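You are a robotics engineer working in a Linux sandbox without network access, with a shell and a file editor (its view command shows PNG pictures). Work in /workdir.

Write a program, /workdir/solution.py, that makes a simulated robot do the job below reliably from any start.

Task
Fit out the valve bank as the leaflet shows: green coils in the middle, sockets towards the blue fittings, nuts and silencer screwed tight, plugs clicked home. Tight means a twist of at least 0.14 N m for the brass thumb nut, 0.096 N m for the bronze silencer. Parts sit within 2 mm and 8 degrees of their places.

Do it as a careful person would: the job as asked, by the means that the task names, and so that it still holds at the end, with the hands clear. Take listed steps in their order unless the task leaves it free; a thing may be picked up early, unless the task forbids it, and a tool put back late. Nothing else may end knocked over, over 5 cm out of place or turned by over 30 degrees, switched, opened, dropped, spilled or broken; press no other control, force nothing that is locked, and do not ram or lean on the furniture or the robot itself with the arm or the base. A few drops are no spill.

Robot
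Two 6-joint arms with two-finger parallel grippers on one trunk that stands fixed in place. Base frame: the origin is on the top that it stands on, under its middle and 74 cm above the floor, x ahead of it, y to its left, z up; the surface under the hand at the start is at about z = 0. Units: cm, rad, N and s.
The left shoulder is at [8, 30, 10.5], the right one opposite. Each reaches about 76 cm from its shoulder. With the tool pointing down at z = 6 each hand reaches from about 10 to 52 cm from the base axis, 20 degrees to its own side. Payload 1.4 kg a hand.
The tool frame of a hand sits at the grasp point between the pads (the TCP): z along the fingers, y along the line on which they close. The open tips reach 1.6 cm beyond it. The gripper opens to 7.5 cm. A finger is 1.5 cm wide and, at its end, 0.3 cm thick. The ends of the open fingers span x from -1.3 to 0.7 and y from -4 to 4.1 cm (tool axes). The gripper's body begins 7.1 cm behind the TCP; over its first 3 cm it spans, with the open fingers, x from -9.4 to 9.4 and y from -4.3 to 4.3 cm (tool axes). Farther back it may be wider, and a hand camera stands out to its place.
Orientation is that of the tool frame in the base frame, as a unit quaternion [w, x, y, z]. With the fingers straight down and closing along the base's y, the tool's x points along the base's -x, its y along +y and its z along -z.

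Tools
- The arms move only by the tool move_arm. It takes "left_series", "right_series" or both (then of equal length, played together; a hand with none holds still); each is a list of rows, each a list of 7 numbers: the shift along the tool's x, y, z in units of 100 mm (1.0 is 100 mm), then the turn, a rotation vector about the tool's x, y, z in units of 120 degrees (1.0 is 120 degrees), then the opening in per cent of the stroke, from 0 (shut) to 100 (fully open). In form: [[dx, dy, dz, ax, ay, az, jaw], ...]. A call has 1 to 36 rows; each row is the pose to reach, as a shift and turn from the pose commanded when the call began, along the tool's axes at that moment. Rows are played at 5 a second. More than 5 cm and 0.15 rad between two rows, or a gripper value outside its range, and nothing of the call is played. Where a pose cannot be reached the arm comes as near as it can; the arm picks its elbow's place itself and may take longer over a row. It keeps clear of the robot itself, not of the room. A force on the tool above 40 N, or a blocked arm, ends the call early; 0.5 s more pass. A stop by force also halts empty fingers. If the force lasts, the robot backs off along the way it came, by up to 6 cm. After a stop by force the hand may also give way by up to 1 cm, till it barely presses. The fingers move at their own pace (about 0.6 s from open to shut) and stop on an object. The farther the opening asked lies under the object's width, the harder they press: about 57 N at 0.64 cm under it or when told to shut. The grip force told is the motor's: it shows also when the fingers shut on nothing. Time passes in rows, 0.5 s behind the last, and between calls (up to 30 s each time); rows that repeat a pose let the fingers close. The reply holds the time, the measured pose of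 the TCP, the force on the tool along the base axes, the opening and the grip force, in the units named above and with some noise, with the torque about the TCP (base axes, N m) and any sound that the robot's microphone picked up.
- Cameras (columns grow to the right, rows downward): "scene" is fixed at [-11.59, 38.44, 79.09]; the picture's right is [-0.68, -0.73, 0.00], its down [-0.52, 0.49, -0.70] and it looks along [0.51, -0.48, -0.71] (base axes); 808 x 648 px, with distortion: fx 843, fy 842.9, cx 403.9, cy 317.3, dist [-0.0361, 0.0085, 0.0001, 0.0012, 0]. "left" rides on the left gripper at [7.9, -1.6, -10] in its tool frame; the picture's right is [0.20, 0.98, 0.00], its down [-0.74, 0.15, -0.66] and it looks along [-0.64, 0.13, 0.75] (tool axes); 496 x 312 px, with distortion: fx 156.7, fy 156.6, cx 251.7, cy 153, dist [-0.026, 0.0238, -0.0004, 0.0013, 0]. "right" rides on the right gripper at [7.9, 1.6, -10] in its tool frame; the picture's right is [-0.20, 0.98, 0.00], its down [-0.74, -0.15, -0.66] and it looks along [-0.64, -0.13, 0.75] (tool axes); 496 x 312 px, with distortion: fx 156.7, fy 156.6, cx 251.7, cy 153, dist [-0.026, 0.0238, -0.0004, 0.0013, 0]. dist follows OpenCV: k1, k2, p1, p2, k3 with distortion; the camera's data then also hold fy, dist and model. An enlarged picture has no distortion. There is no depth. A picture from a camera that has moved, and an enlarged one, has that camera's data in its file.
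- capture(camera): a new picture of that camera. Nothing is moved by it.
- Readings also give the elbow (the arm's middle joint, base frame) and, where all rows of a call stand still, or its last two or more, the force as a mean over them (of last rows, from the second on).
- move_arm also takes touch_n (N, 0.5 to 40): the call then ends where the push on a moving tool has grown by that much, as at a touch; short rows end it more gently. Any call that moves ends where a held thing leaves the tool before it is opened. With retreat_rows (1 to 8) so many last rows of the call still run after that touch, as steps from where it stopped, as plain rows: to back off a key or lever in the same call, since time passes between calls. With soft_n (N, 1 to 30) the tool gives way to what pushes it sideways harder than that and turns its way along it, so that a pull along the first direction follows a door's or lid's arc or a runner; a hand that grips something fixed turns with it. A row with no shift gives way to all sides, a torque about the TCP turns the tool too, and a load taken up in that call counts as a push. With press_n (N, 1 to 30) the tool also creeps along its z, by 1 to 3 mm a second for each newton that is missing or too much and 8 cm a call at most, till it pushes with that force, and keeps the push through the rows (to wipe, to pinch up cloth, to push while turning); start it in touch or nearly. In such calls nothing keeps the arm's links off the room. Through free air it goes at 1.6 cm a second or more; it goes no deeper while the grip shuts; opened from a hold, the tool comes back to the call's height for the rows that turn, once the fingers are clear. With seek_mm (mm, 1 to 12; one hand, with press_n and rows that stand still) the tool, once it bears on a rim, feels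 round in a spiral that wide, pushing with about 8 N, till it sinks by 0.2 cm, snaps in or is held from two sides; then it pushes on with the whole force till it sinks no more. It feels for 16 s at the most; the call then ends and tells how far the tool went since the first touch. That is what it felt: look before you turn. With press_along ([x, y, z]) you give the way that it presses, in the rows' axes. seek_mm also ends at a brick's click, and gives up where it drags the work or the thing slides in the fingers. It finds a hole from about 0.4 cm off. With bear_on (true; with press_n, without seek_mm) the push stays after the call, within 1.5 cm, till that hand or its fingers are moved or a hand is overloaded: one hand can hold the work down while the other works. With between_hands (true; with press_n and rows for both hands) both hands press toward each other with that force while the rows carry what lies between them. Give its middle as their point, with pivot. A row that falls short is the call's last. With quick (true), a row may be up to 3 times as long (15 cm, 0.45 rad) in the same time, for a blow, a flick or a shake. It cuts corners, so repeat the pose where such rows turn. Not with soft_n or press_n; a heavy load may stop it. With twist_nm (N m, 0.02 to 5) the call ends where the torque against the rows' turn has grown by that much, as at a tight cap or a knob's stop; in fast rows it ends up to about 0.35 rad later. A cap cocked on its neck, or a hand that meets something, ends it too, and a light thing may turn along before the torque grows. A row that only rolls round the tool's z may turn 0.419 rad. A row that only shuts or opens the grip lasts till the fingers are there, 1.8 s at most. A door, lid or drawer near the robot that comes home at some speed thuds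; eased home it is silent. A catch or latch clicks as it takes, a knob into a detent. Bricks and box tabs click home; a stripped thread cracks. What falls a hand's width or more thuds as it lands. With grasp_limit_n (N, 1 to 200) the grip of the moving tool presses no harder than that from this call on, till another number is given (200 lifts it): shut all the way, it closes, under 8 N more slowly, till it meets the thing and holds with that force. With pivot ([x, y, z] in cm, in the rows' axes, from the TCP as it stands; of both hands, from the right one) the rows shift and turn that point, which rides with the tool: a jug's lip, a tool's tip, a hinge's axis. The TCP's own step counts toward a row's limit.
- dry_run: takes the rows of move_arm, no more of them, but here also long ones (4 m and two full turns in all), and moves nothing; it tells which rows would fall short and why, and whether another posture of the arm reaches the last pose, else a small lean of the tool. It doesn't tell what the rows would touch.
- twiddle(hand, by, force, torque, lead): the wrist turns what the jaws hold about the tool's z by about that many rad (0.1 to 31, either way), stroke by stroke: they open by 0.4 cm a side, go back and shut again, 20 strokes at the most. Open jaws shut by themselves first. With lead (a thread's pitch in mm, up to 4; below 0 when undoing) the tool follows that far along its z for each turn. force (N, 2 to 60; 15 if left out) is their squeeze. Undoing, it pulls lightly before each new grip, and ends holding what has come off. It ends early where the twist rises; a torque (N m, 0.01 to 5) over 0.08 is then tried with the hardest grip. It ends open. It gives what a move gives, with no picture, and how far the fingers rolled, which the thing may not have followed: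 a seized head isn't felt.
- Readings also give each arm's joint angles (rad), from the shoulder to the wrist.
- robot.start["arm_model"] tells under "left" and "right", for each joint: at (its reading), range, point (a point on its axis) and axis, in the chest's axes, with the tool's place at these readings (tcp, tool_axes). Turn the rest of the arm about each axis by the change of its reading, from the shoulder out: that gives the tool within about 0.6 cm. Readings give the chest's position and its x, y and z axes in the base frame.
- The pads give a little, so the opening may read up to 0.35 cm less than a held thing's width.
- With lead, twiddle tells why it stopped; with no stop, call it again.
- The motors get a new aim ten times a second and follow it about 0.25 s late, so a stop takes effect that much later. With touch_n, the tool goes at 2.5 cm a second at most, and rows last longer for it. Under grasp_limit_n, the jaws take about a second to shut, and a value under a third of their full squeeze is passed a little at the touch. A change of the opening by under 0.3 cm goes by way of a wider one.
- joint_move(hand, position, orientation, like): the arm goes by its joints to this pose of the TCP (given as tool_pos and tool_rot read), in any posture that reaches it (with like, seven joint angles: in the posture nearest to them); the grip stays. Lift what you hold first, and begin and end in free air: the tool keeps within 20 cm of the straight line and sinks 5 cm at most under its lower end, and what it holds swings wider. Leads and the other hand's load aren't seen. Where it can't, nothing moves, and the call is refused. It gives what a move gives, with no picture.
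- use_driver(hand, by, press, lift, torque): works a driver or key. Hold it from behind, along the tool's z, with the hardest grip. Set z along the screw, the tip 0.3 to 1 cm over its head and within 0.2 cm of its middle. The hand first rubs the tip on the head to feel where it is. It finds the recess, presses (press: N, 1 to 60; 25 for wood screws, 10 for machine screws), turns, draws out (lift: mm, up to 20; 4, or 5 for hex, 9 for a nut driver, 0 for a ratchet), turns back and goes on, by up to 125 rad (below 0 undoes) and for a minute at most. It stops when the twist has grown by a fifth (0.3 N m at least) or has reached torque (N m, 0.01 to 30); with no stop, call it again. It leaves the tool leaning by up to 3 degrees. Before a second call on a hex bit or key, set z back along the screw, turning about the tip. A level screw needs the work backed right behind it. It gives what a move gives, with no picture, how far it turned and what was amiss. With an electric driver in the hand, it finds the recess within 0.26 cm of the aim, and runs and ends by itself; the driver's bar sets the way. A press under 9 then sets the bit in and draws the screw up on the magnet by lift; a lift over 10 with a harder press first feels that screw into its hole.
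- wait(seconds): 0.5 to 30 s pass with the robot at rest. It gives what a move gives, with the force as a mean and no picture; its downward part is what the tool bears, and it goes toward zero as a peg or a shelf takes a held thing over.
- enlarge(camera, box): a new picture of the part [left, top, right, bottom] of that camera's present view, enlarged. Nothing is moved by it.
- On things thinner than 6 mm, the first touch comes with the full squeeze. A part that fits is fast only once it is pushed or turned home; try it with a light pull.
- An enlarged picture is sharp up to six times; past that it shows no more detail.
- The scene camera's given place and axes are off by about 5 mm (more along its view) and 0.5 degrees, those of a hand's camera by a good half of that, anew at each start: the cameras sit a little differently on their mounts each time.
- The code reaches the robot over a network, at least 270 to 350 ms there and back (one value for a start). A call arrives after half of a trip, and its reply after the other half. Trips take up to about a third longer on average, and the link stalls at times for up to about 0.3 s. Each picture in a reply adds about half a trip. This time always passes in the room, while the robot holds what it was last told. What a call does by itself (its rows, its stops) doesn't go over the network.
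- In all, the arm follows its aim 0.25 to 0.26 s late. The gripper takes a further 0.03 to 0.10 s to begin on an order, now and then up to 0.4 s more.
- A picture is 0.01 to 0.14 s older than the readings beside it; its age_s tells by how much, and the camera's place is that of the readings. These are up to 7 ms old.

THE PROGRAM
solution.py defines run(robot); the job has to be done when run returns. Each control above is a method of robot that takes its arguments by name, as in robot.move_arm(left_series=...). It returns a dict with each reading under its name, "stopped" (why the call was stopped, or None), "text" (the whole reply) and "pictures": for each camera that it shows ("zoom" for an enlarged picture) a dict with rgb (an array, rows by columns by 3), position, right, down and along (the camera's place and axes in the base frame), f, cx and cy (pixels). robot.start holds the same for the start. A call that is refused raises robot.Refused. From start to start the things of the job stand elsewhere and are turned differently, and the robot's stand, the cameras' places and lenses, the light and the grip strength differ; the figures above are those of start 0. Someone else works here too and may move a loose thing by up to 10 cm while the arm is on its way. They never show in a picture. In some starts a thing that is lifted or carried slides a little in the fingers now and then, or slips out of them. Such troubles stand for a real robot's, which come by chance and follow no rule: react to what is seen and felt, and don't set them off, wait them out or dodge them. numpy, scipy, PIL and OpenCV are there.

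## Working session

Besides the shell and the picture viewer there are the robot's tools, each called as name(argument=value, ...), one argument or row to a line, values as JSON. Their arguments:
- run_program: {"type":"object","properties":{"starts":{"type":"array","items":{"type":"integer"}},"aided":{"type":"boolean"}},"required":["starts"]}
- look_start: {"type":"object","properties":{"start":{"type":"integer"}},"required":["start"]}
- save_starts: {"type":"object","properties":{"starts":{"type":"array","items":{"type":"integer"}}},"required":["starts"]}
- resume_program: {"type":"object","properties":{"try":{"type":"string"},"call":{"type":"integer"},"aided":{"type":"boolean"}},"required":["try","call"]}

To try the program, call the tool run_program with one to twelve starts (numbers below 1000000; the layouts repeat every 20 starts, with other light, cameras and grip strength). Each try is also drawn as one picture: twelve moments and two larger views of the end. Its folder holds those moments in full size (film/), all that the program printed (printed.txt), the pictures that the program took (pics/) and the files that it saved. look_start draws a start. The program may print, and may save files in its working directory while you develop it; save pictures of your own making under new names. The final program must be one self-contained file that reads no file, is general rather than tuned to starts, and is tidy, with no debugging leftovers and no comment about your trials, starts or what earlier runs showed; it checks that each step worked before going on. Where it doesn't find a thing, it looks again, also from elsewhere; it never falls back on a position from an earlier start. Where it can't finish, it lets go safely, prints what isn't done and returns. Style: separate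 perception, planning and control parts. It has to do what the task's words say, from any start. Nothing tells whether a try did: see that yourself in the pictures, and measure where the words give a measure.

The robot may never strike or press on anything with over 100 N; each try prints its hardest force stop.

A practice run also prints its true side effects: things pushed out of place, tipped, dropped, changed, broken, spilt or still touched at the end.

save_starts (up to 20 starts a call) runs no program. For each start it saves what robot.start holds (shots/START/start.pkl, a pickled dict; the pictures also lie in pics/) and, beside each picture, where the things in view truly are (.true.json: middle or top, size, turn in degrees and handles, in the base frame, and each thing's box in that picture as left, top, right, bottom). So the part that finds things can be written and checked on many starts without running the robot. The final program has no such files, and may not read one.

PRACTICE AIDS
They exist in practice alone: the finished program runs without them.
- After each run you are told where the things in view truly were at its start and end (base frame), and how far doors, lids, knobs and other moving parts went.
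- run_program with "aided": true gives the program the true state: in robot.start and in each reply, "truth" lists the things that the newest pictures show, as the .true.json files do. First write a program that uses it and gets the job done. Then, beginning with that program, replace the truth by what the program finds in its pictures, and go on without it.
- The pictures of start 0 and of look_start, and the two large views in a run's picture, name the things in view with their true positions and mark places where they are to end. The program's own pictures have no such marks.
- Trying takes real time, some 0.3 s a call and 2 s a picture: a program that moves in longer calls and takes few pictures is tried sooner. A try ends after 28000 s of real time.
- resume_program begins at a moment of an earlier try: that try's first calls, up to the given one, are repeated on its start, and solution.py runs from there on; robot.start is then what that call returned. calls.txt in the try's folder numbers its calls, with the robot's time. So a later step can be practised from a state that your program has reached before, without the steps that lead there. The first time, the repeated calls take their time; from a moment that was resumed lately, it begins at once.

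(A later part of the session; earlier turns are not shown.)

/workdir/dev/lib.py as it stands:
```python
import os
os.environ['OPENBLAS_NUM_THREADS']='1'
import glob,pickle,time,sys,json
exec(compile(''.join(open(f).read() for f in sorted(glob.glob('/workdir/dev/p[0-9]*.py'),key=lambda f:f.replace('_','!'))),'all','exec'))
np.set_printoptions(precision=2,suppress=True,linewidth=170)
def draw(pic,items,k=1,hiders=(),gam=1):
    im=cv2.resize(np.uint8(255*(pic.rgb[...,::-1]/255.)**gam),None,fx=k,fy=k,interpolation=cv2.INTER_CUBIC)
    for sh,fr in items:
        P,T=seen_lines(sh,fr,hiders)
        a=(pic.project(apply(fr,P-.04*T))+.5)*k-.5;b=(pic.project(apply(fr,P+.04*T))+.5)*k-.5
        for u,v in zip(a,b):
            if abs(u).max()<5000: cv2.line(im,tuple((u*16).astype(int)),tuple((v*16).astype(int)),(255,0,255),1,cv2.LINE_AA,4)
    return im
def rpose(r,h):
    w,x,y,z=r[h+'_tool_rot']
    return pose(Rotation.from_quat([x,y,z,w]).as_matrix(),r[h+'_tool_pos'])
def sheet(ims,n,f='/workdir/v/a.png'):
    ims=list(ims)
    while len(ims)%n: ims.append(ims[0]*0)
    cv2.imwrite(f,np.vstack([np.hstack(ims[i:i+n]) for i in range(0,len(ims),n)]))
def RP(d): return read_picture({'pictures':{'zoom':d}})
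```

run_program(
  starts=[8,14,9],
  aided=true,
)

```text
start 8: the program ran to its end; ended at 63 s after 46 calls; force stops 0; side effects: none; picture: runs/009_start8/film.png
truly, at the start (base frame, cm): black valve coil middle [29.9, 21.0, 3.0], turned -90.0 degrees; green valve coil middle [29.9, 27.5, 3.0], turned -90.0 degrees; green valve coil middle [41.4, 21.0, 3.0], turned -90.0 degrees; black valve coil middle [41.4, 27.5, 3.0], turned -90.0 degrees; brass thumb nut middle [51.2, -21.2, 0.7], turned -174.0 degrees; brass thumb nut middle [38.7, -5.2, 2.2], turned -79.0 degrees; brass thumb nut middle [38.2, 9.8, 2.2], turned -1.0 degrees; brass thumb nut middle [46.9, -16.3, 2.2], turned -101.0 degrees; orange indicator plug middle [40.3, -24.4, 3.2], turned -136.0 degrees; orange indicator plug middle [38.1, -19.8, 3.2], turned -105.0 degrees; orange indicator plug middle [23.3, -16.9, 3.2], turned 7.0 degrees; orange indicator plug middle [48.3, -6.3, 3.2], turned -158.0 degrees; bronze silencer middle [45.4, -24.0, 3.3], turned -87.0 degrees; grey work shirt middle [33.8, -42.1, 4.6], its own corners (two of the hem, then the upper outer ends) [[43.3, -46.3, 0.2], [40.4, -44.5, 0.2], [43.5, -38.2, 3.1], [43.3, -39.4, 0.4]], the middle of its top edge [28.0, -39.9, 8.0], 12% lying open; blue work shirt middle [32.6, 48.8, 4.4], its own corners (two of the hem, then the upper outer ends) [[23.3, 48.0, 0.3], [33.6, 50.5, 0.2], [24.5, 36.4, 1.2], [25.8, 54.7, 0.1]], the middle of its top edge [43.4, 45.6, 0.5], 12% lying open; valve board middle [35.9, 2.5, 1.4], turned -90.0 degrees
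truly, at the end (base frame, cm): black valve coil middle [29.9, 21.0, 3.0], turned -90.0 degrees; green valve coil middle [29.9, 27.5, 3.0], turned -90.0 degrees; green valve coil middle [41.4, 21.0, 3.0], turned -90.0 degrees; black valve coil middle [41.4, 27.5, 3.0], turned -90.0 degrees; brass thumb nut middle [51.2, -21.2, 0.7], turned -174.0 degrees; brass thumb nut middle [38.7, -5.2, 2.2], turned -79.0 degrees; brass thumb nut middle [38.2, 9.8, 2.2], turned -1.0 degrees; brass thumb nut middle [46.9, -16.3, 2.2], turned -101.0 degrees; orange indicator plug middle [40.3, -24.4, 3.2], turned -136.0 degrees; orange indicator plug middle [38.1, -19.8, 3.2], turned -105.0 degrees; orange indicator plug middle [23.3, -16.9, 3.2], turned 7.0 degrees; orange indicator plug middle [48.3, -6.3, 3.2], turned -158.0 degrees; bronze silencer middle [45.4, -24.0, 3.3], turned -87.0 degrees; grey work shirt middle [33.8, -42.1, 4.6], its own corners (two of the hem, then the upper outer ends) [[43.3, -46.3, 0.2], [40.4, -44.5, 0.2], [43.5, -38.2, 3.1], [43.3, -39.4, 0.4]], the middle of its top edge [28.0, -39.9, 8.0], 12% lying open; blue work shirt middle [32.6, 48.8, 4.4], its own corners (two of the hem, then the upper outer ends) [[23.3, 48.0, 0.3], [33.6, 50.5, 0.2], [24.5, 36.4, 1.2], [25.8, 54.7, 0.1]], the middle of its top edge [43.4, 45.6, 0.5], 12% lying open; valve board middle [35.9, 2.5, 1.4], turned -90.0 degrees
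Traceback (most recent call last):
  File "solution.py", line 1658, in run
    try: main(Spy(robot))
         ~~~~^^^^^^^^^^^^
  File "solution.py", line 1702, in run
    arm, grasp = job.approach(route, arm, grasp); job.pick(route.part, arm, grasp); say('width', arm.width)
                 ~~~~~~~~~~~~^^^^^^^^^^^^^^^^^^^
  File "solution.py", line 1566, in approach
    raise Setback(f"no hand can take the {part.kind.name}")
<run_path>.Setback: no hand can take the black coil

start 14: the program ran to its end; ended at 227 s after 139 calls; force stops 0; side effects: none; picture: runs/009_start14/film.png
truly, at the start (base frame, cm): black valve coil middle [29.9, 21.0, 3.0], turned -90.0 degrees; green valve coil middle [29.9, 27.5, 3.0], turned -90.0 degrees; green valve coil middle [41.4, 21.0, 3.0], turned -90.0 degrees; black valve coil middle [40.1, 27.0, 3.0], turned -125.0 degrees; brass thumb nut middle [48.6, 1.9, 2.2], turned -28.0 degrees; brass thumb nut middle [40.8, -14.3, 2.2], turned 105.0 degrees; brass thumb nut middle [42.5, -23.5, 2.2], turned -7.0 degrees; brass thumb nut middle [46.3, -16.9, 2.2], turned -154.0 degrees; orange indicator plug middle [44.3, -3.9, 3.2], turned 36.0 degrees; orange indicator plug middle [48.3, -8.9, 3.2], turned 92.0 degrees; orange indicator plug middle [36.0, -18.7, 3.2], turned 77.0 degrees; orange indicator plug middle [36.7, -14.4, 3.2], turned 18.0 degrees; bronze silencer middle [38.1, 8.1, 3.3], turned -123.0 degrees; grey work shirt middle [33.8, -42.1, 4.6], its own corners (two of the hem, then the upper outer ends) [[43.3, -46.3, 0.2], [40.4, -44.5, 0.2], [43.5, -38.2, 3.1], [43.3, -39.4, 0.4]], the middle of its top edge [28.0, -39.9, 8.0], 12% lying open; blue work shirt middle [32.6, 48.8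, 4.4], its own corners (two of the hem, then the upper outer ends) [[23.3, 48.0, 0.3], [33.6, 50.5, 0.2], [24.5, 36.4, 1.2], [25.8, 54.7, 0.1]], the middle of its top edge [43.4, 45.6, 0.5], 12% lying open; valve board middle [35.9, 2.5, 1.4], turned -90.0 degrees
truly, at the end (base frame, cm): black valve coil middle [30.6, 12.9, 5.5], turned -91.0 degrees; green valve coil middle [30.6, 7.7, 5.5], turned -91.0 degrees; green valve coil middle [30.6, 2.5, 5.5], turned -91.0 degrees; black valve coil middle [30.6, -2.7, 5.5], turned -91.0 degrees; brass thumb nut middle [48.6, 1.9, 2.2], turned -28.0 degrees; brass thumb nut middle [40.8, -14.3, 2.2], turned 105.0 degrees; brass thumb nut middle [42.5, -23.5, 2.2], turned -7.0 degrees; brass thumb nut middle [46.3, -16.9, 2.2], turned -154.0 degrees; orange indicator plug middle [44.3, -3.9, 3.2], turned 36.0 degrees; orange indicator plug middle [48.3, -8.9, 3.2], turned 92.0 degrees; orange indicator plug middle [36.0, -18.7, 3.2], turned 77.0 degrees; orange indicator plug middle [36.7, -14.4, 3.2], turned 18.0 degrees; bronze silencer middle [38.1, 8.1, 3.3], turned -123.0 degrees; valve manifold middle [29.7, 2.5, 4.8], turned -90.0 degrees; valve board middle [35.9, 2.5, 1.4], turned -90.0 degrees; grey work shirt middle [33.8, -42.1, 4.6], its own corners (two of the hem, then the upper outer ends) [[43.3, -46.3, 0.2], [40.4, -44.5, 0.2], [43.5, -38.2, 3.1], [43.3, -39.4, 0.4]], the middle of its top edge [28.0, -39.9, 8.0], 12% lying open

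start 9: the program ran to its end; ended at 66 s after 47 calls; force stops 0; side effects: none; picture: runs/009_start9/film.png
truly, at the start (base frame, cm): black valve coil middle [23.0, 19.5, 3.0], turned -109.0 degrees; green valve coil middle [24.9, 27.5, 3.0], turned -90.0 degrees; green valve coil middle [36.4, 21.0, 3.0], turned -90.0 degrees; black valve coil middle [44.1, 24.9, 3.0], turned 24.0 degrees; brass thumb nut middle [44.5, 31.7, 0.7], turned -81.0 degrees; brass thumb nut middle [37.0, -12.1, 2.2], turned 123.0 degrees; brass thumb nut middle [36.3, 6.5, 2.2], turned 71.0 degrees; brass thumb nut middle [38.6, 0.6, 2.2], turned 93.0 degrees; orange indicator plug middle [32.9, -7.6, 3.2], turned -19.0 degrees; orange indicator plug middle [13.2, -22.5, 1.7], turned -142.0 degrees; orange indicator plug middle [18.6, -15.9, 3.2], turned -89.0 degrees; orange indicator plug middle [32.0, 9.8, 3.2], turned -71.0 degrees; bronze silencer middle [39.9, -20.2, 3.3], turned -136.0 degrees; grey work shirt middle [28.8, -42.1, 4.6], its own corners (two of the hem, then the upper outer ends) [[38.3, -46.3, 0.2], [35.4, -44.5, 0.2], [38.5, -38.2, 3.1], [38.3, -39.4, 0.4]], the middle of its top edge [23.0, -39.9, 8.0], 12% lying open; blue work shirt middle [27.6, 48.8, 4.4], its own corners (two of the hem, then the upper outer ends) [[18.3, 48.0, 0.3], [28.6, 50.5, 0.2], [19.5, 36.4, 1.2], [20.8, 54.7, 0.1]], the middle of its top edge [38.4, 45.6, 0.5], 12% lying open; valve board middle [30.9, 2.5, 1.4], turned -90.0 degrees
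truly, at the end (base frame, cm): black valve coil middle [23.0, 19.5, 3.0], turned -109.0 degrees; green valve coil middle [24.9, 27.5, 3.0], turned -90.0 degrees; green valve coil middle [36.4, 21.0, 3.0], turned -90.0 degrees; black valve coil middle [44.1, 24.9, 3.0], turned 24.0 degrees; brass thumb nut middle [44.5, 31.7, 0.7], turned -81.0 degrees; brass thumb nut middle [37.0, -12.1, 2.2], turned 123.0 degrees; brass thumb nut middle [36.3, 6.5, 2.2], turned 71.0 degrees; brass thumb nut middle [38.6, 0.6, 2.2], turned 93.0 degrees; orange indicator plug middle [32.9, -7.6, 3.2], turned -19.0 degrees; orange indicator plug middle [13.2, -22.5, 1.7], turned -142.0 degrees; orange indicator plug middle [18.6, -15.9, 3.2], turned -89.0 degrees; orange indicator plug middle [32.0, 9.8, 3.2], turned -71.0 degrees; bronze silencer middle [39.9, -20.2, 3.3], turned -136.0 degrees; grey work shirt middle [28.8, -42.1, 4.6], its own corners (two of the hem, then the upper outer ends) [[38.3, -46.3, 0.2], [35.4, -44.5, 0.2], [38.5, -38.2, 3.1], [38.3, -39.4, 0.4]], the middle of its top edge [23.0, -39.9, 8.0], 12% lying open; valve leaflet middle [57.9, 2.5, 13.3], turned -90.0 degrees; blue work shirt middle [27.6, 48.8, 4.4], its own corners (two of the hem, then the upper outer ends) [[18.3, 48.0, 0.3], [28.6, 50.5, 0.2], [19.5, 36.4, 1.2], [20.8, 54.7, 0.1]], the middle of its top edge [38.4, 45.6, 0.5], 12% lying open
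Traceback (most recent call last):
  File "solution.py", line 1658, in run
    try: main(Spy(robot))
         ~~~~^^^^^^^^^^^^
  File "solution.py", line 1702, in run
    arm, grasp = job.approach(route, arm, grasp); job.pick(route.part, arm, grasp); say('width', arm.width)
                 ~~~~~~~~~~~~^^^^^^^^^^^^^^^^^^^
  File "solution.py", line 1562, in approach
    raise Setback(f"the {part.kind.name} is not where it was")
<run_path>.Setback: the black coil is not where it was
```

```bash
cd /workdir; ls; ls dev runs; wc -l dev/p*.py dev/z_dev.py dev/x1.py; for s in 8 9; do echo "=== $s"; cut -c1-260 runs/009_start$s/log.txt | head -70; done
```

```text
__pycache__
dev
mont.py
pics
runs
shots
solution.py
start0
v
dev:
an3.py
an4.py
an5.py
an6.py
an7.py
an8.py
an9.py
base.py
build.sh
col.pkl
ex1.py
ex2.py
ex3.py
ex4.py
lib.py
loc8.pkl
man.pkl
meas.py
p0_geom.py
p1_shape.py
p1b_things.py
p2_fit.py
p3_recognise.py
p4_arm.py
p5_scene.py
p6_plan.py
p7_control.py
p8_job.py
par.py
t1.py
t2.py
t3.py
t4.py
t5.py
t6.py
t7.py
views8.pkl
x1.py
z_dev.py

runs:
002_start1
003_start2
004_start2
005_start8
006_start0
006_start15
006_start17
007_start14
007_start8
007_start9
008_start0
008_start10
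008_start13
008_start16
008_start17
008_start19
008_start2
008_start4
009_start14
009_start8
009_start9
  113 dev/p0_geom.py
  122 dev/p1_shape.py
  188 dev/p1b_things.py
  191 dev/p2_fit.py
  182 dev/p3_recognise.py
  122 dev/p4_arm.py
  183 dev/p5_scene.py
  284 dev/p6_plan.py
   83 dev/p7_control.py
  141 dev/p8_job.py
  116 dev/par.py
   81 dev/z_dev.py
   21 dev/x1.py
 1827 total
=== 8
0 0 /workdir/runs/009_start8 True 2
6 6 locate left True 0.82 1198 [ 2.87 -1.61 -0.02] [-2.08 -1.8  -2.53] at [-0.86 10.37 17.  ]
7 6 Closeup 0 black coil True [-0.47 18.52  3.07] tilt 1 [0.7  0.76 1.   0.05] 
8 6 Closeup 1 black coil True [11.34 25.05  2.99] tilt 0 [0.87 0.42 0.59 0.04] 
9 6 Closeup 2 green coil True [-0.47 25.02  3.06] tilt 0 [0.59 0.81 1.   0.  ] 
10 6 Closeup 3 green coil False [11.03 18.51  3.  ] tilt 0 [0.48 0.78 0.56 0.  ] 
11 6 Closeup 4 plug True [17.94 -8.77  3.2 ] tilt 0 [0.82 0.75 0.83 0.  ] 
12 6 Closeup 5 nut True [7.85 7.34 2.2 ] tilt 0 [0.78 0.66 1.   0.  ] 
13 6 Closeup 6 nut True [ 8.34 -7.65  2.2 ] tilt 0 [0.77 0.61 1.   0.  ] 
17 18 locate left True 0.86 236 [-0.05 -0.01  0.12] [-0.04 -0.21 -0.17] at [ 8.71 15.04 16.23]
18 18 Closeup 7 green coil True [11.   18.55  2.99] tilt 1 [0.65 0.73 1.   0.  ] 
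19 18 Closeup 8 nut True [ 16.53 -18.56   2.2 ] tilt 0 [0.61 0.64 1.   0.11] 
21 24 locate left True 0.90 136 [0.05 0.01 0.17] [-0.24 -0.5  -0.2 ] at [ 7.34 27.   18.97]
23 28 locate left True 0.81 1102 [-0.07 -0.06 -0.04] [-0.13 -0.26  0.02] at [-11.66  18.97  17.18]
28 35 locate right True 0.86 1117 [ 2.59 -1.06 -0.08] [-1.2   0.76  1.15] at [ -1.59 -13.11  17.1 ]
29 35 Closeup 9 plug True [ -7.09 -19.35   3.22] tilt 0 [0.73 0.74 1.   0.  ] 
30 35 Closeup 10 nut True [ 20.75 -23.64   0.69] tilt 0 [0.63 0.73 0.99 0.  ] 
34 43 locate right True 0.91 340 [-0.13 -0.13  0.08] [-0.27 -0.06  0.2 ] at [  8.86 -15.1   16.18]
35 43 Closeup 11 plug True [  7.75 -22.27   3.18] tilt 0 [0.81 0.71 1.   0.  ] 
36 43 Closeup 12 plug True [  9.91 -26.85   3.24] tilt 1 [0.76 0.65 1.   0.  ] 
37 43 Closeup 13 silencer True [ 14.99 -26.48   3.3 ] tilt 0 [0.59 0.62 1.   0.  ] 
39 49 locate right True 0.93 292 [-0.06  0.03  0.07] [ 0.24 -0.39  0.07] at [  7.11 -26.78  18.85]
41 53 locate right True 0.80 1012 [-0.01  0.13 -0.07] [-0.15 -0.12 -0.03] at [-11.74 -18.99  16.99]
41 53 leaflet [22.7  0.2] 0.0 319.47752380371094 missing [0, 0, 0, 0, 0]
42 53 every row is in reach
42 53 STATE survey
42 53 coil 1 costs [np.float64(0.18002284788097278), np.float64(0.1800140085702136)] left
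46 62 locate left True 0.93 93 [ 0.06  0.08 -0.01] [-0.08 -0.37 -0.02] at [12.73 25.07  7.06]
46 62 Closeup 14 black coil True [11.02 24.93  3.04] tilt 179 [0.76 0.85 1.   0.13] ('moved', array([-0.32, -0.12,  0.05]), array([-179.9 ,    1.16,    1.36]))
46 62 Traceback (most recent call last):
  File "solution.py", line 1658, in run
    try: main(Spy(robot))
         ~~~~^^^^^^^^^^^^
  File "solution.py", line 1702, in run
    arm, grasp = job.approach(route, arm, grasp); job.pick(route.part, arm, grasp); say('width', arm.width)
                 ~~~~~~~~~~~~^^^^^^^^^^^^^^^^^^^
  File "solution.py", line 1566, in approach
    raise Setback(f"no hand can take the {part.kind.name}")
<run_path>.Setback: no hand can take the black coil

46 62 cpu 17.861094105
=== 9
0 0 /workdir/runs/009_start9 True 2
6 7 locate left True 0.84 1107 [0.7  0.32 0.03] [0.04 0.   2.26] at [-3.06 12.13 16.99]
7 7 Closeup 0 black coil True [-2.4  17.01  3.08] tilt 0 [0.71 0.75 1.   0.09] 
8 7 Closeup 1 black coil False [-16.98  34.02   3.18] tilt 90 [0.78 0.26 0.73 0.29] 
9 7 Closeup 2 black coil True [18.75 22.43  3.02] tilt 1 [0.75 0.71 0.81 0.01] 
10 7 Closeup 3 green coil True [-0.47 25.03  3.06] tilt 0 [0.62 0.79 1.   0.  ] 
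11 7 Closeup 4 green coil True [11.   18.51  3.06] tilt 0 [0.63 0.75 1.   0.  ] 
12 7 Closeup 5 plug True [6.68 7.34 3.2 ] tilt 0 [0.7  0.72 0.74 0.  ] 
13 7 Closeup 6 plug True [  7.56 -10.06   3.21] tilt 0 [0.79 0.72 1.   0.  ] 
14 7 Closeup 7 nut True [13.21 -1.88  2.2 ] tilt 0 [0.75 0.71 0.92 0.  ] 
15 7 Closeup 8 nut True [ 11.61 -14.52   2.21] tilt 0 [0.75 0.74 0.88 0.  ] 
19 21 locate left True 0.87 294 [ 0.04 -0.3   0.05] [ 0.16 -0.2  -0.07] at [ 8.84 14.77 16.11]
20 21 Closeup 9 nut True [10.93  4.07  2.2 ] tilt 0 [0.74 0.65 1.   0.  ] 
21 21 Closeup 10 nut True [19.02 29.21  0.69] tilt 0 [0.7  0.67 1.   0.  ] 
23 26 locate left True 0.86 166 [ 0.06 -0.03  0.05] [-0.25 -0.44 -0.08] at [ 7.32 27.03 18.96]
25 30 locate left True 0.81 1128 [-0.09  0.09 -0.02] [ 0.24 -0.14  0.12] at [-11.86  19.14  17.13]
30 38 locate right True 0.88 1116 [0.68 0.67 0.13] [ 0.76  0.8  -4.45] at [ -3.15 -11.41  17.38]
31 38 Closeup 11 plug True [ -6.76 -18.37   3.21] tilt 0 [0.73 0.71 1.   0.  ] 
32 38 Closeup 12 plug True [-12.14 -24.98   1.7 ] tilt 0 [0.64 0.72 1.   0.  ] 
33 38 Closeup 13 silencer True [ 14.54 -22.65   3.31] tilt 1 [0.7  0.67 1.   0.  ] 
37 46 locate right True 0.92 390 [0.01 0.54 0.03] [ 0.07 -0.11  0.26] at [  8.88 -14.39  16.05]
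39 50 locate right True 0.92 292 [ 0.   -0.11  0.12] [-0.01 -0.46  0.15] at [  7.27 -27.03  19.01]
41 54 locate right True 0.83 1058 [-0.01  0.08  0.1 ] [ 0.02 -0.1  -0.04] at [-11.78 -18.85  17.15]
41 54 leaflet [23.   0.2] 0.0 336.1608772277832 missing [0, 0, 0, 0, 0]
42 54 every row is in reach
42 54 STATE survey
42 54 coil 1 costs [np.float64(0.4163473191110771), np.float64(0.2067967366615689)] left
46 64 locate left True 0.86 139 [-0.26  0.16  0.09] [-0.43  0.15 -0.01] at [18.02 23.79  7.  ]
46 64 Closeup 14 black coil False [18.62 22.3   3.02] tilt 1 [0.41 0.84 0.98 0.04] ('moved', array([-0.13, -0.13,  0.  ]), array([0.25, 0.26, 0.26]))
47 64 Closeup 15 black coil True [18.7  22.34  3.03] tilt 179 [0.58 0.65 0.95 0.07] 
47 64 Traceback (most recent call last):
  File "solution.py", line 1658, in run
    try: main(Spy(robot))
         ~~~~^^^^^^^^^^^^
  File "solution.py", line 1702, in run
    arm, grasp = job.approach(route, arm, grasp); job.pick(route.part, arm, grasp); say('width', arm.width)
                 ~~~~~~~~~~~~^^^^^^^^^^^^^^^^^^^
  File "solution.py", line 1562, in approach
    raise Setback(f"the {part.kind.name} is not where it was")
<run_path>.Setback: the black coil is not where it was

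47 64 cpu 17.90821484
```

```bash
cd /workdir/dev; cat p0_geom.py p1_shape.py p1b_things.py
```

```text
"""Fits out the valve bank: four coils, four thumb nuts, four plugs and the silencer, in the leaflet's order.

The file has five parts: geometry, shapes, perception, planning and control. Lengths are in cm, angles in rad,
and a pose is a 4 x 4 matrix.
"""
import functools
import itertools

import cv2
import numpy as np
from scipy.spatial import ConvexHull
from scipy.spatial.transform import Rotation

cv2.setNumThreads(1)

# ======================================================================================================================
# Geometry
# ======================================================================================================================

DEG = np.pi / 180
X, Y, Z = np.eye(3)


def turn(vector):
    """The rotation matrix of a rotation vector."""
    return cv2.Rodrigues(np.asarray(vector, float))[0]


def turn_vector(rotation):
    return Rotation.from_matrix(rotation).as_rotvec()


def pose(rotation=np.eye(3), place=(0, 0, 0)):
    result = np.eye(4)
    result[:3, :3], result[:3, 3] = rotation, place
    return result


def shift(x=0.0, y=0.0, z=0.0):
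    return pose(place=(x, y, z))


def spin(vector):
    return pose(turn(vector))


def inverse(frame):
    return pose(frame[:3, :3].T, -frame[:3, :3].T @ frame[:3, 3])


def apply(frame, points):
    return np.asarray(points, float) @ frame[:3, :3].T + frame[:3, 3]


def nudge(frame, step):
    """The frame shifted by step[:3] and turned about its own origin by step[3:], both along the outer axes."""
    return pose(turn(step[3:]) @ frame[:3, :3], frame[:3, 3] + step[:3])


def gap(to, start):
    """The step for which nudge(start, step) is `to`."""
    return np.r_[to[:3, 3] - start[:3, 3], turn_vector(to[:3, :3] @ start[:3, :3].T)]


def norm(vector):
    return float(np.linalg.norm(vector))


def unit(vectors):
    return vectors / np.maximum(np.linalg.norm(vectors, axis=-1, keepdims=True), 1e-9)


def angle_between(a, b):
    return float(np.arccos(np.clip(unit(a) @ unit(b), -1, 1)))


def swing(a, b):
    """The smallest rotation that takes direction a to direction b."""
    axis = np.cross(a, b)
    if norm(axis) < 1e-6:
        axis = np.cross(a, X if abs(a[0]) < 0.9 else Y)
    return turn(unit(axis) * angle_between(a, b))


def heading(direction):
    return float(np.arctan2(direction[1], direction[0]))


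def wrap(angle, period=2 * np.pi):
    return (angle + period / 2) % period - period / 2


def spread(places, turns, axes=np.eye(3)):
    """The information matrix of a pose with these standard deviations (cm, degrees) along the given axes."""
    basis = np.kron(np.eye(2), axes)
    return basis @ np.diag(np.r_[np.ones(3) * places, np.ones(3) * turns * DEG] ** -2.0) @ basis.T




def axis_spins(axis, angles):
    """Poses that are turned about one of the coordinate axes (0, 1 or 2), one for each angle."""
    result = np.zeros(np.shape(angles) + (4, 4))
    a, b = (axis + 1) % 3, (axis + 2) % 3
    result[..., axis, axis] = result[..., 3, 3] = 1
    result[..., a, a] = result[..., b, b] = np.cos(angles)
    result[..., b, a], result[..., a, b] = np.sin(angles), -np.sin(angles)
    return result


def carry(frames, points):
    """The points as placed by each of the frames: an array of frames by points by 3."""
    return np.swapaxes(frames[..., :3, :3] @ points.T + frames[..., :3, 3:], -1, -2)
# ======================================================================================================================
# Shapes
# ======================================================================================================================

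class Shape:
    """A rigid thing: convex solids that fill and hide, and the lines on it that a camera sees."""

    def __init__(self, spacing):
        self.spacing = spacing
        self.solids = []    # (corners, planes, colour)
        self.marks = []     # flat patches of another colour: (outline, normal, colour)
        self.limbs = []     # samples of turned surfaces: centre, axis, radius, slope
        self.points, self.tangents = [], []

    def solid(self, corners, colour=None):
        corners = np.asarray(corners, float)
        planes = np.unique(ConvexHull(corners).equations.round(5), axis=0)
        self.solids.append((corners, planes, colour))

    def line(self, start, end, spacing=None):
        start, end = np.asarray(start, float), np.asarray(end, float)
        count = max(2, round(norm(end - start) / (spacing or self.spacing)))
        for fraction in (np.arange(count) + 1.0) / (count + 1):
            self.points.append(start + fraction * (end - start))
            self.tangents.append(unit(end - start))

    def loop(self, corners, spacing=None):
        for start, end in zip(corners, np.roll(corners, -1, axis=0)):
            self.line(start, end, spacing)

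    def circle(self, radius, height, frame=np.eye(4)):
        outline = ring(radius, height, int(np.clip(round(2 * np.pi * radius / self.spacing), 12, 40)))
        self.points.extend(apply(frame, outline))
        self.tangents.extend(unit(np.cross(Z, outline)) @ frame[:3, :3].T)

    def prism(self, lower, upper, colour=None, lines="lower upper sides", spacing=None):
        self.solid(np.vstack([lower, upper]), colour)
        if "lower" in lines:
            self.loop(lower, spacing)
        if "upper" in lines:
            self.loop(upper, spacing)
        if "sides" in lines:
            for start, end in zip(lower, upper):
                self.line(start, end, spacing)

    def turned(self, profile, colour=None, circles=(), frame=np.eye(4)):
        """A convex body of revolution about the frame's z, from its (radius, height) profile."""
        self.solid(apply(frame, np.vstack([ring(radius, height, 14) for radius, height in profile])), colour)
        for index in circles:
            self.circle(*profile[index], frame)
        for (r0, h0), (r1, h1) in zip(profile, profile[1:]):
            count = int((h1 - h0) / min(self.spacing, 0.2))
            for fraction in (np.arange(count) + 1.0) / (count + 1):
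                centre = apply(frame, Z * (h0 + fraction * (h1 - h0)))
                self.limbs.append(np.r_[centre, frame[:3, 2], r0 + fraction * (r1 - r0), (r1 - r0) / (h1 - h0)])

    def mark(self, outline, normal, colour, lines=True):
        self.marks.append((np.asarray(outline, float), np.asarray(normal, float), colour))
        if lines:
            self.loop(outline)

    def spot(self, radius, height, normal, colour):
        self.mark(ring(radius, height, 10), normal, colour, lines=False)
        self.circle(radius, height)

    def finish(self):
        self.points, self.tangents = np.reshape(self.points, (-1, 3)), np.reshape(self.tangents, (-1, 3))
        self.limbs = np.reshape(self.limbs, (-1, 8))
        self.corners = np.vstack([corners for corners, _, _ in self.solids])
        self.planes = np.vstack([planes for _, planes, _ in self.solids])
        self.firsts = np.cumsum([0] + [len(planes) for _, planes, _ in self.solids[:-1]])
        self.middle = (self.corners.min(axis=0) + self.corners.max(axis=0)) / 2
        self.radius = np.linalg.norm(self.corners - self.middle, axis=1).max()
        return self

    def outline(self, eye):
        """All line samples, with those where the turned surfaces curve away from an eye at this place."""
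        centre, axis, radius, slope = self.limbs[:, :3], self.limbs[:, 3:6], self.limbs[:, 6:7], self.limbs[:, 7:]
        along = np.sum((eye - centre) * axis, axis=1, keepdims=True)
        across = eye - centre - along * axis
        cosine = np.clip((radius + slope * along) / np.linalg.norm(across, axis=1, keepdims=True), -1, 1)
        points, tangents = [self.points], [self.tangents]
        for side in (-1, 1):
            out = cosine * unit(across) + side * np.sqrt(1 - cosine ** 2) * np.cross(axis, unit(across))
            points.append(centre + radius * out * (np.abs(cosine) < 1))
            tangents.append(unit(axis + slope * out))
        return np.vstack(points), np.vstack(tangents)

    def hides(self, eye, points, margin=-0.025):
        """Which points lie, for this eye, in or behind the solids grown by the margin."""
        room = (margin - self.planes[:, 3] - self.planes[:, :3] @ eye).astype(np.float32)
        rate = (points - eye).astype(np.float32) @ self.planes[:, :3].T.astype(np.float32)
        reach = room / np.where(np.abs(rate) < 1e-6, np.float32(1e-6), rate)
        enters = np.maximum.reduceat(np.where(rate <= -1e-6, reach, np.float32(0)), self.firsts, axis=1)
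        leaves = np.minimum.reduceat(np.where(rate > -1e-6, reach, np.float32(1)), self.firsts, axis=1)
        return (np.maximum(enters, 0) < np.minimum(leaves, 1)).any(axis=1)

    def patches(self, eye):
        """The convex patches that an eye at this place sees, with their colours, the farthest first."""
        solids = sorted(self.solids, key=lambda solid: -norm(solid[0].mean(axis=0) - eye))
        marks = [(outline, colour) for outline, normal, colour in self.marks if (eye - outline[0]) @ normal > 0]
        return [(corners, colour) for corners, _, colour in solids] + marks

    def distance(self, points):
        """How far points are from the solids, at the least; negative inside."""
        heights = points @ self.planes[:, :3].T + self.planes[:, 3]
        return np.maximum.reduceat(heights, self.firsts, axis=1).min(axis=1)


def ring(radius, height, count):
    angles = np.arange(count) * 2 * np.pi / count
    return np.c_[radius * np.cos(angles), radius * np.sin(angles), np.full(count, float(height))]


def rectangle(x0, x1, y0, y1, z):
    return np.array([[x0, y0, z], [x1, y0, z], [x1, y1, z], [x0, y1, z]], float)


def square(half, z, x=0.0, y=0.0):
    return rectangle(x - half, x + half, y - half, y + half, z)




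MAT, BOARD, PALE, BLACK, GREEN, ORANGE, BRASS, BRONZE = range(8)

# The site frame lies on the table under the manifold's middle, with x away from the blue fittings.
BOARD_TOP, BLOCK_TOP = 1.5, 3.99
BOARD_EDGES = (-7.5, 18.4, -27.4, 27.4)
STEMS = [shift(1.725, y, BLOCK_TOP) for y in (10.4, 5.2, 0.0, -5.2)]
STEM_HEIGHT = 4.04
PORT = shift(1.70, -10.59, BLOCK_TOP)
RING = shift(12.03, -20.0, BOARD_TOP)
COIL_HEIGHT = 2.98
SOCKET = shift(-3.21, 0, 0.5)
SOCKET_RIM = 1.44


def board_shape():
    """The board with the manifold and the empty holders."""
    shape = Shape(0.25)
    shape.prism(rectangle(*BOARD_EDGES, 0), rectangle(*BOARD_EDGES, BOARD_TOP), BOARD, "upper", 1.0)
    shape.loop(rectangle(-6.99, -5.58, -4.51, 4.51, BOARD_TOP), 0.4)
    frame, block = (-4.61, 4.61, -13.86, 13.86), (-3.75, 3.75, -12.98, 12.98)
    shape.prism(rectangle(*frame, BOARD_TOP), rectangle(*frame, 2.64), PALE, "upper", 0.8)
    shape.prism(rectangle(*block, BOARD_TOP), rectangle(*block, BLOCK_TOP), PALE, "upper", 0.52)
    shape.loop(rectangle(-2.58, -1.37, -12.43, -8.41, BLOCK_TOP))
    shape.circle(0.507, 0, PORT)
    for stem in STEMS:
        shape.turned([(0.496, 0), (0.496, 2.85)], PALE, [0], stem)
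        shape.turned([(0.388, 3.0), (0.388, 3.92), (0.287, STEM_HEIGHT)], BRASS, [2], stem)
        for y in stem[1, 3] + np.array([-1.73, 1.73]):
            foot, ridge = rectangle(-2.09, -0.87, y - 0.18, y + 0.18, BLOCK_TOP), rectangle(-2.09, -0.87, y, y, 4.35)
            shape.prism(foot, ridge, PALE, "")
            for start, end in (foot[:2], foot[2:], foot[::3], (foot[1], ridge[1]), (foot[2], ridge[2])):
                shape.line(start, end)
        fitting = shift(-3.75, stem[1, 3], 3.36) @ spin(-Y * 90 * DEG)
        shape.turned([(0.55, 0), (0.55, 0.96)], PALE, [], fitting)
        shape.turned([(0.5, 0.96), (0.5, 1.35)], PALE, [0, 1], fitting)
        shape.circle(0.31, 1.35, fitting)
    for x, y in itertools.product((-3.0, 3.5), (-19.0, -25.0)):
        shape.prism(square(1.19, BOARD_TOP, x, y), square(1.19, 2.3, x, y), PALE, "upper", 0.4)
        shape.loop(square(0.79, 2.3, x, y), 0.4)
    shape.turned([(1.1, 0), (1.1, 0.8)], PALE, [1], RING)
    shape.circle(0.535, 0.8, RING)
    for x, y in itertools.product((1.0, 12.5), (18.5, 25.0)):
        shape.turned([(0.38, 0), (0.38, 0.4)], PALE, [1], shift(x, y, BOARD_TOP))
    for y in (-9.0, -3.0, 3.0, 9.0):
        shape.turned([(0.28, 0), (0.28, 0.4)], PALE, [1], shift(12.0, y, BOARD_TOP))
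    return shape.finish()


def stems_shape():
    shape = Shape(1.0)
    for stem in STEMS:
        shape.turned([(0.5, 2.7), (0.5, STEM_HEIGHT + 0.1)], BRASS, [], stem)
    return shape.finish()


def coil_shape(colour):
    """A coil, from the foot of its bore, with its socket towards -x."""
    shape = Shape(0.2)
    x, floor = SOCKET[0, 3], SOCKET[2, 3]
    shape.prism(rectangle(-1.7, 1.67, -1.48, 1.48, 0), rectangle(-1.7, 1.67, -1.48, 1.48, COIL_HEIGHT), colour)
    foot, brim = rectangle(-4.7, -1.7, -1.48, 1.48, 0), rectangle(-4.7, -1.7, -1.48, 1.48, 1.34)
    rim, pocket = square(1.43, SOCKET_RIM, x), square(0.77, 1.2, x)
    for ends in ([0, 1], [1, 2], [2, 3], [3, 0]):
        shape.solid(np.vstack([level[ends] for level in (foot, brim, rim, pocket, square(0.77, 0, x))]), colour)
    shape.solid(np.vstack([square(0.77, 0, x), square(0.77, floor, x)]), colour)
    for level in (foot, brim, rim, pocket):
        shape.loop(level)
    for corner in (0, 3):
        shape.line(foot[corner], brim[corner])
    shape.spot(0.945, COIL_HEIGHT, Z, PALE)
    shape.spot(0.546, COIL_HEIGHT, Z, BLACK)
    shape.spot(0.546, 0, -Z, BLACK)
    for side in (-1, 1):
        shape.mark(rectangle(-1.19, 1.19, 1.0, 2.05, side * 1.48)[:, [0, 2, 1]], side * Y, PALE)
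    return shape.finish()


def plug_shape():
    shape = Shape(0.16)
    shape.prism(square(1.01, 0.8), square(1.01, 3.3), ORANGE)
    shape.prism(square(0.735, 0.23), square(0.735, 0.8), BLACK, "lower sides")
    shape.prism(square(0.52, 0), square(0.735, 0.23), BLACK, "lower")
    shape.turned([(0.28, 3.3), (0.28, 3.4)], PALE, [1])
    return shape.finish()


def nut_shape():
    shape = Shape(0.16)
    shape.turned([(1.085, 0), (1.085, 1.15), (0.78, 1.4)], BRASS, [0, 1, 2])
    shape.spot(0.44, 0, -Z, BLACK)
    return shape.finish()


def silencer_shape():
    shape = Shape(0.16)
    shape.turned([(0.37, 0), (0.48, 0.12), (0.48, 0.8)], BRASS, [0])
    shape.prism(ring(1.04, 0.8, 6), ring(1.04, 1.6, 6), BRASS)
    shape.turned([(0.81, 1.6), (0.81, 3.38), (0.66, 3.6)], BRONZE, [0, 2])
    return shape.finish()


def leaflet_shape():
    """The leaflet, from the middle of its foot; it leans towards +x."""
    shape = Shape(0.8)
    foot = np.array([[0, -21.0, 0], [0, 21.0, 0]])
    face = np.vstack([foot, foot[::-1] + 29.7 * turn(Y * 27 * DEG) @ Z])
    shape.solid(np.vstack([face, face + 0.2 * X]), PALE)
    shape.loop(face)
    return shape.finish()


def finger_sections(width, side):
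    """Three cross sections of a finger in the tool frame, from its tip up."""
    sections = []
    for z, thickness in ((1.587, 0.279), (-1.28, 0.644), (-6.26, 2.41)):
        share = (1.587 - z) / 7.85
        inside = width / 2 + 0.17 * share
        sections.append(rectangle(0.693 + 0.34 * share, -0.604 - 5.9 * share, side * inside, side * (inside + thickness), z))
    return sections


@functools.lru_cache(maxsize=None)
def gripper_shape(width):
    """The fingers at this opening and the body behind them, in the tool frame."""
    shape = Shape(0.2)
    for side in (-1, 1):
        tip, middle, top = finger_sections(width, side)
        shape.prism(tip, middle, BLACK, "sides", 0.25)
        shape.prism(middle, top, BLACK, "sides", 0.3)
        shape.loop(tip, 0.11)
        shape.line(top[0], top[3], 0.3)
    shape.prism(rectangle(-9.4, 1.2, -5.2, 5.2, -6.3), rectangle(-9.4, 1.2, -5.2, 5.2, -10), BLACK, "")
    shape.prism(rectangle(-9.0, -0.6, -3.6, 3.6, -10), rectangle(-13.0, -0.6, -3.6, 3.6, -20), BLACK, "")
    return shape.finish()


def ground(points):
    """The height of the table, the board or the manifold under these points."""
    x, y = points[..., 0], points[..., 1]
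    on_board = (x > BOARD_EDGES[0]) & (x < BOARD_EDGES[1]) & (y > BOARD_EDGES[2]) & (y < BOARD_EDGES[3])
    return np.where((np.abs(x) < 3.75) & (np.abs(y) < 12.98), BLOCK_TOP, np.where(on_board, BOARD_TOP, 0.0))


class Kind:
    """A kind of part.

    `rests` are the directions in its own frame that can point up while it lies on a flat surface, the upright one
    first. It looks the same after 1 / `folds` of a turn about its z. Each of its `holds` is the line along which
    the jaws close, its width there, the point to grip, and the ways in which the fingertips may stand to that
    point: how far past it, and how far towards the camera.
    """

    def __init__(self, name, shape, colours, count, folds, rests, holds):
        self.name, self.shape, self.colours, self.count = name, shape, colours, count
        self.folds, self.rests, self.holds = folds, rests, holds
        self.copies = axis_spins(2, np.arange(folds) * 2 * np.pi / folds)

    def turned_up(self, up, step):
        """The rotations that point this direction of it up, `step` apart round the vertical."""
        period = 2 * np.pi / self.folds if abs(up[2]) > 0.5 else 2 * np.pi
        return [turn(Z * yaw) @ swing(up, Z) for yaw in np.arange(0, period - 1e-3, step)]

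    def lean(self, frame):
        """By what angle it is off lying flat."""
        if self.folds > 4:
            return min(abs(angle_between(frame[2, :3], Z) - angle_between(up, Z)) for up in self.rests)
        return min(angle_between((frame @ copy)[2, :3], up) for copy in self.copies for up in self.rests)

    def set_down(self, rotation, place):
        """Its pose when it is lowered to the ground, so turned, with its middle over this place."""
        frame = pose(rotation, np.r_[place[:2], 0] - rotation @ self.shape.middle)
        points = apply(frame, self.shape.corners)
        return shift(z=np.max(ground(points * 0.9 + 0.1 * np.r_[place[:2], 0]) - points[:, 2])) @ frame


COIL_HOLDS = [(Y, 2.96, (-0.2, 0, 1.9), [(0.9, 0)]), (X, 3.37, (0, 0, 2.6), [(0.8, 0), (0.45, 0)]),
              (Z, 2.98, (0.2, 0, 1.49), [(0.9, 0)])]
BLACK_COIL = Kind("black coil", coil_shape(BLACK), [BLACK], 2, 1, [Z, Y, -Y, -Z, -X], COIL_HOLDS)
GREEN_COIL = Kind("green coil", coil_shape(GREEN), [GREEN], 2, 1, [Z, Y, -Y, -Z, -X], COIL_HOLDS)
PLUG = Kind("plug", plug_shape(), [ORANGE], 4, 4, [Z, X, -Z],
            [(Y, 2.05, (0, 0, 2.4), [(1.0, 0.35), (0.65, 0), (0.35, 0)])])
NUT = Kind("nut", nut_shape(), [BRASS], 4, 24, [Z, X, -Z], [(Y, 2.17, (0, 0, 0.75), [(0.5, 0), (0.3, 0), (0.1, 0)])])
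SILENCER = Kind("silencer", silencer_shape(), [BRASS, BRONZE], 1, 24, [Z, unit(Y - 0.07 * Z), -Z],
                [(Y, 1.62, (0, 0, 2.75), [(0.85, 0), (0.5, 0), (0.15, 0)])])
KINDS = [BLACK_COIL, GREEN_COIL, PLUG, NUT, SILENCER]
BOARD_SHAPE, STEMS_SHAPE, LEAFLET_SHAPE = board_shape(), stems_shape(), leaflet_shape()
```

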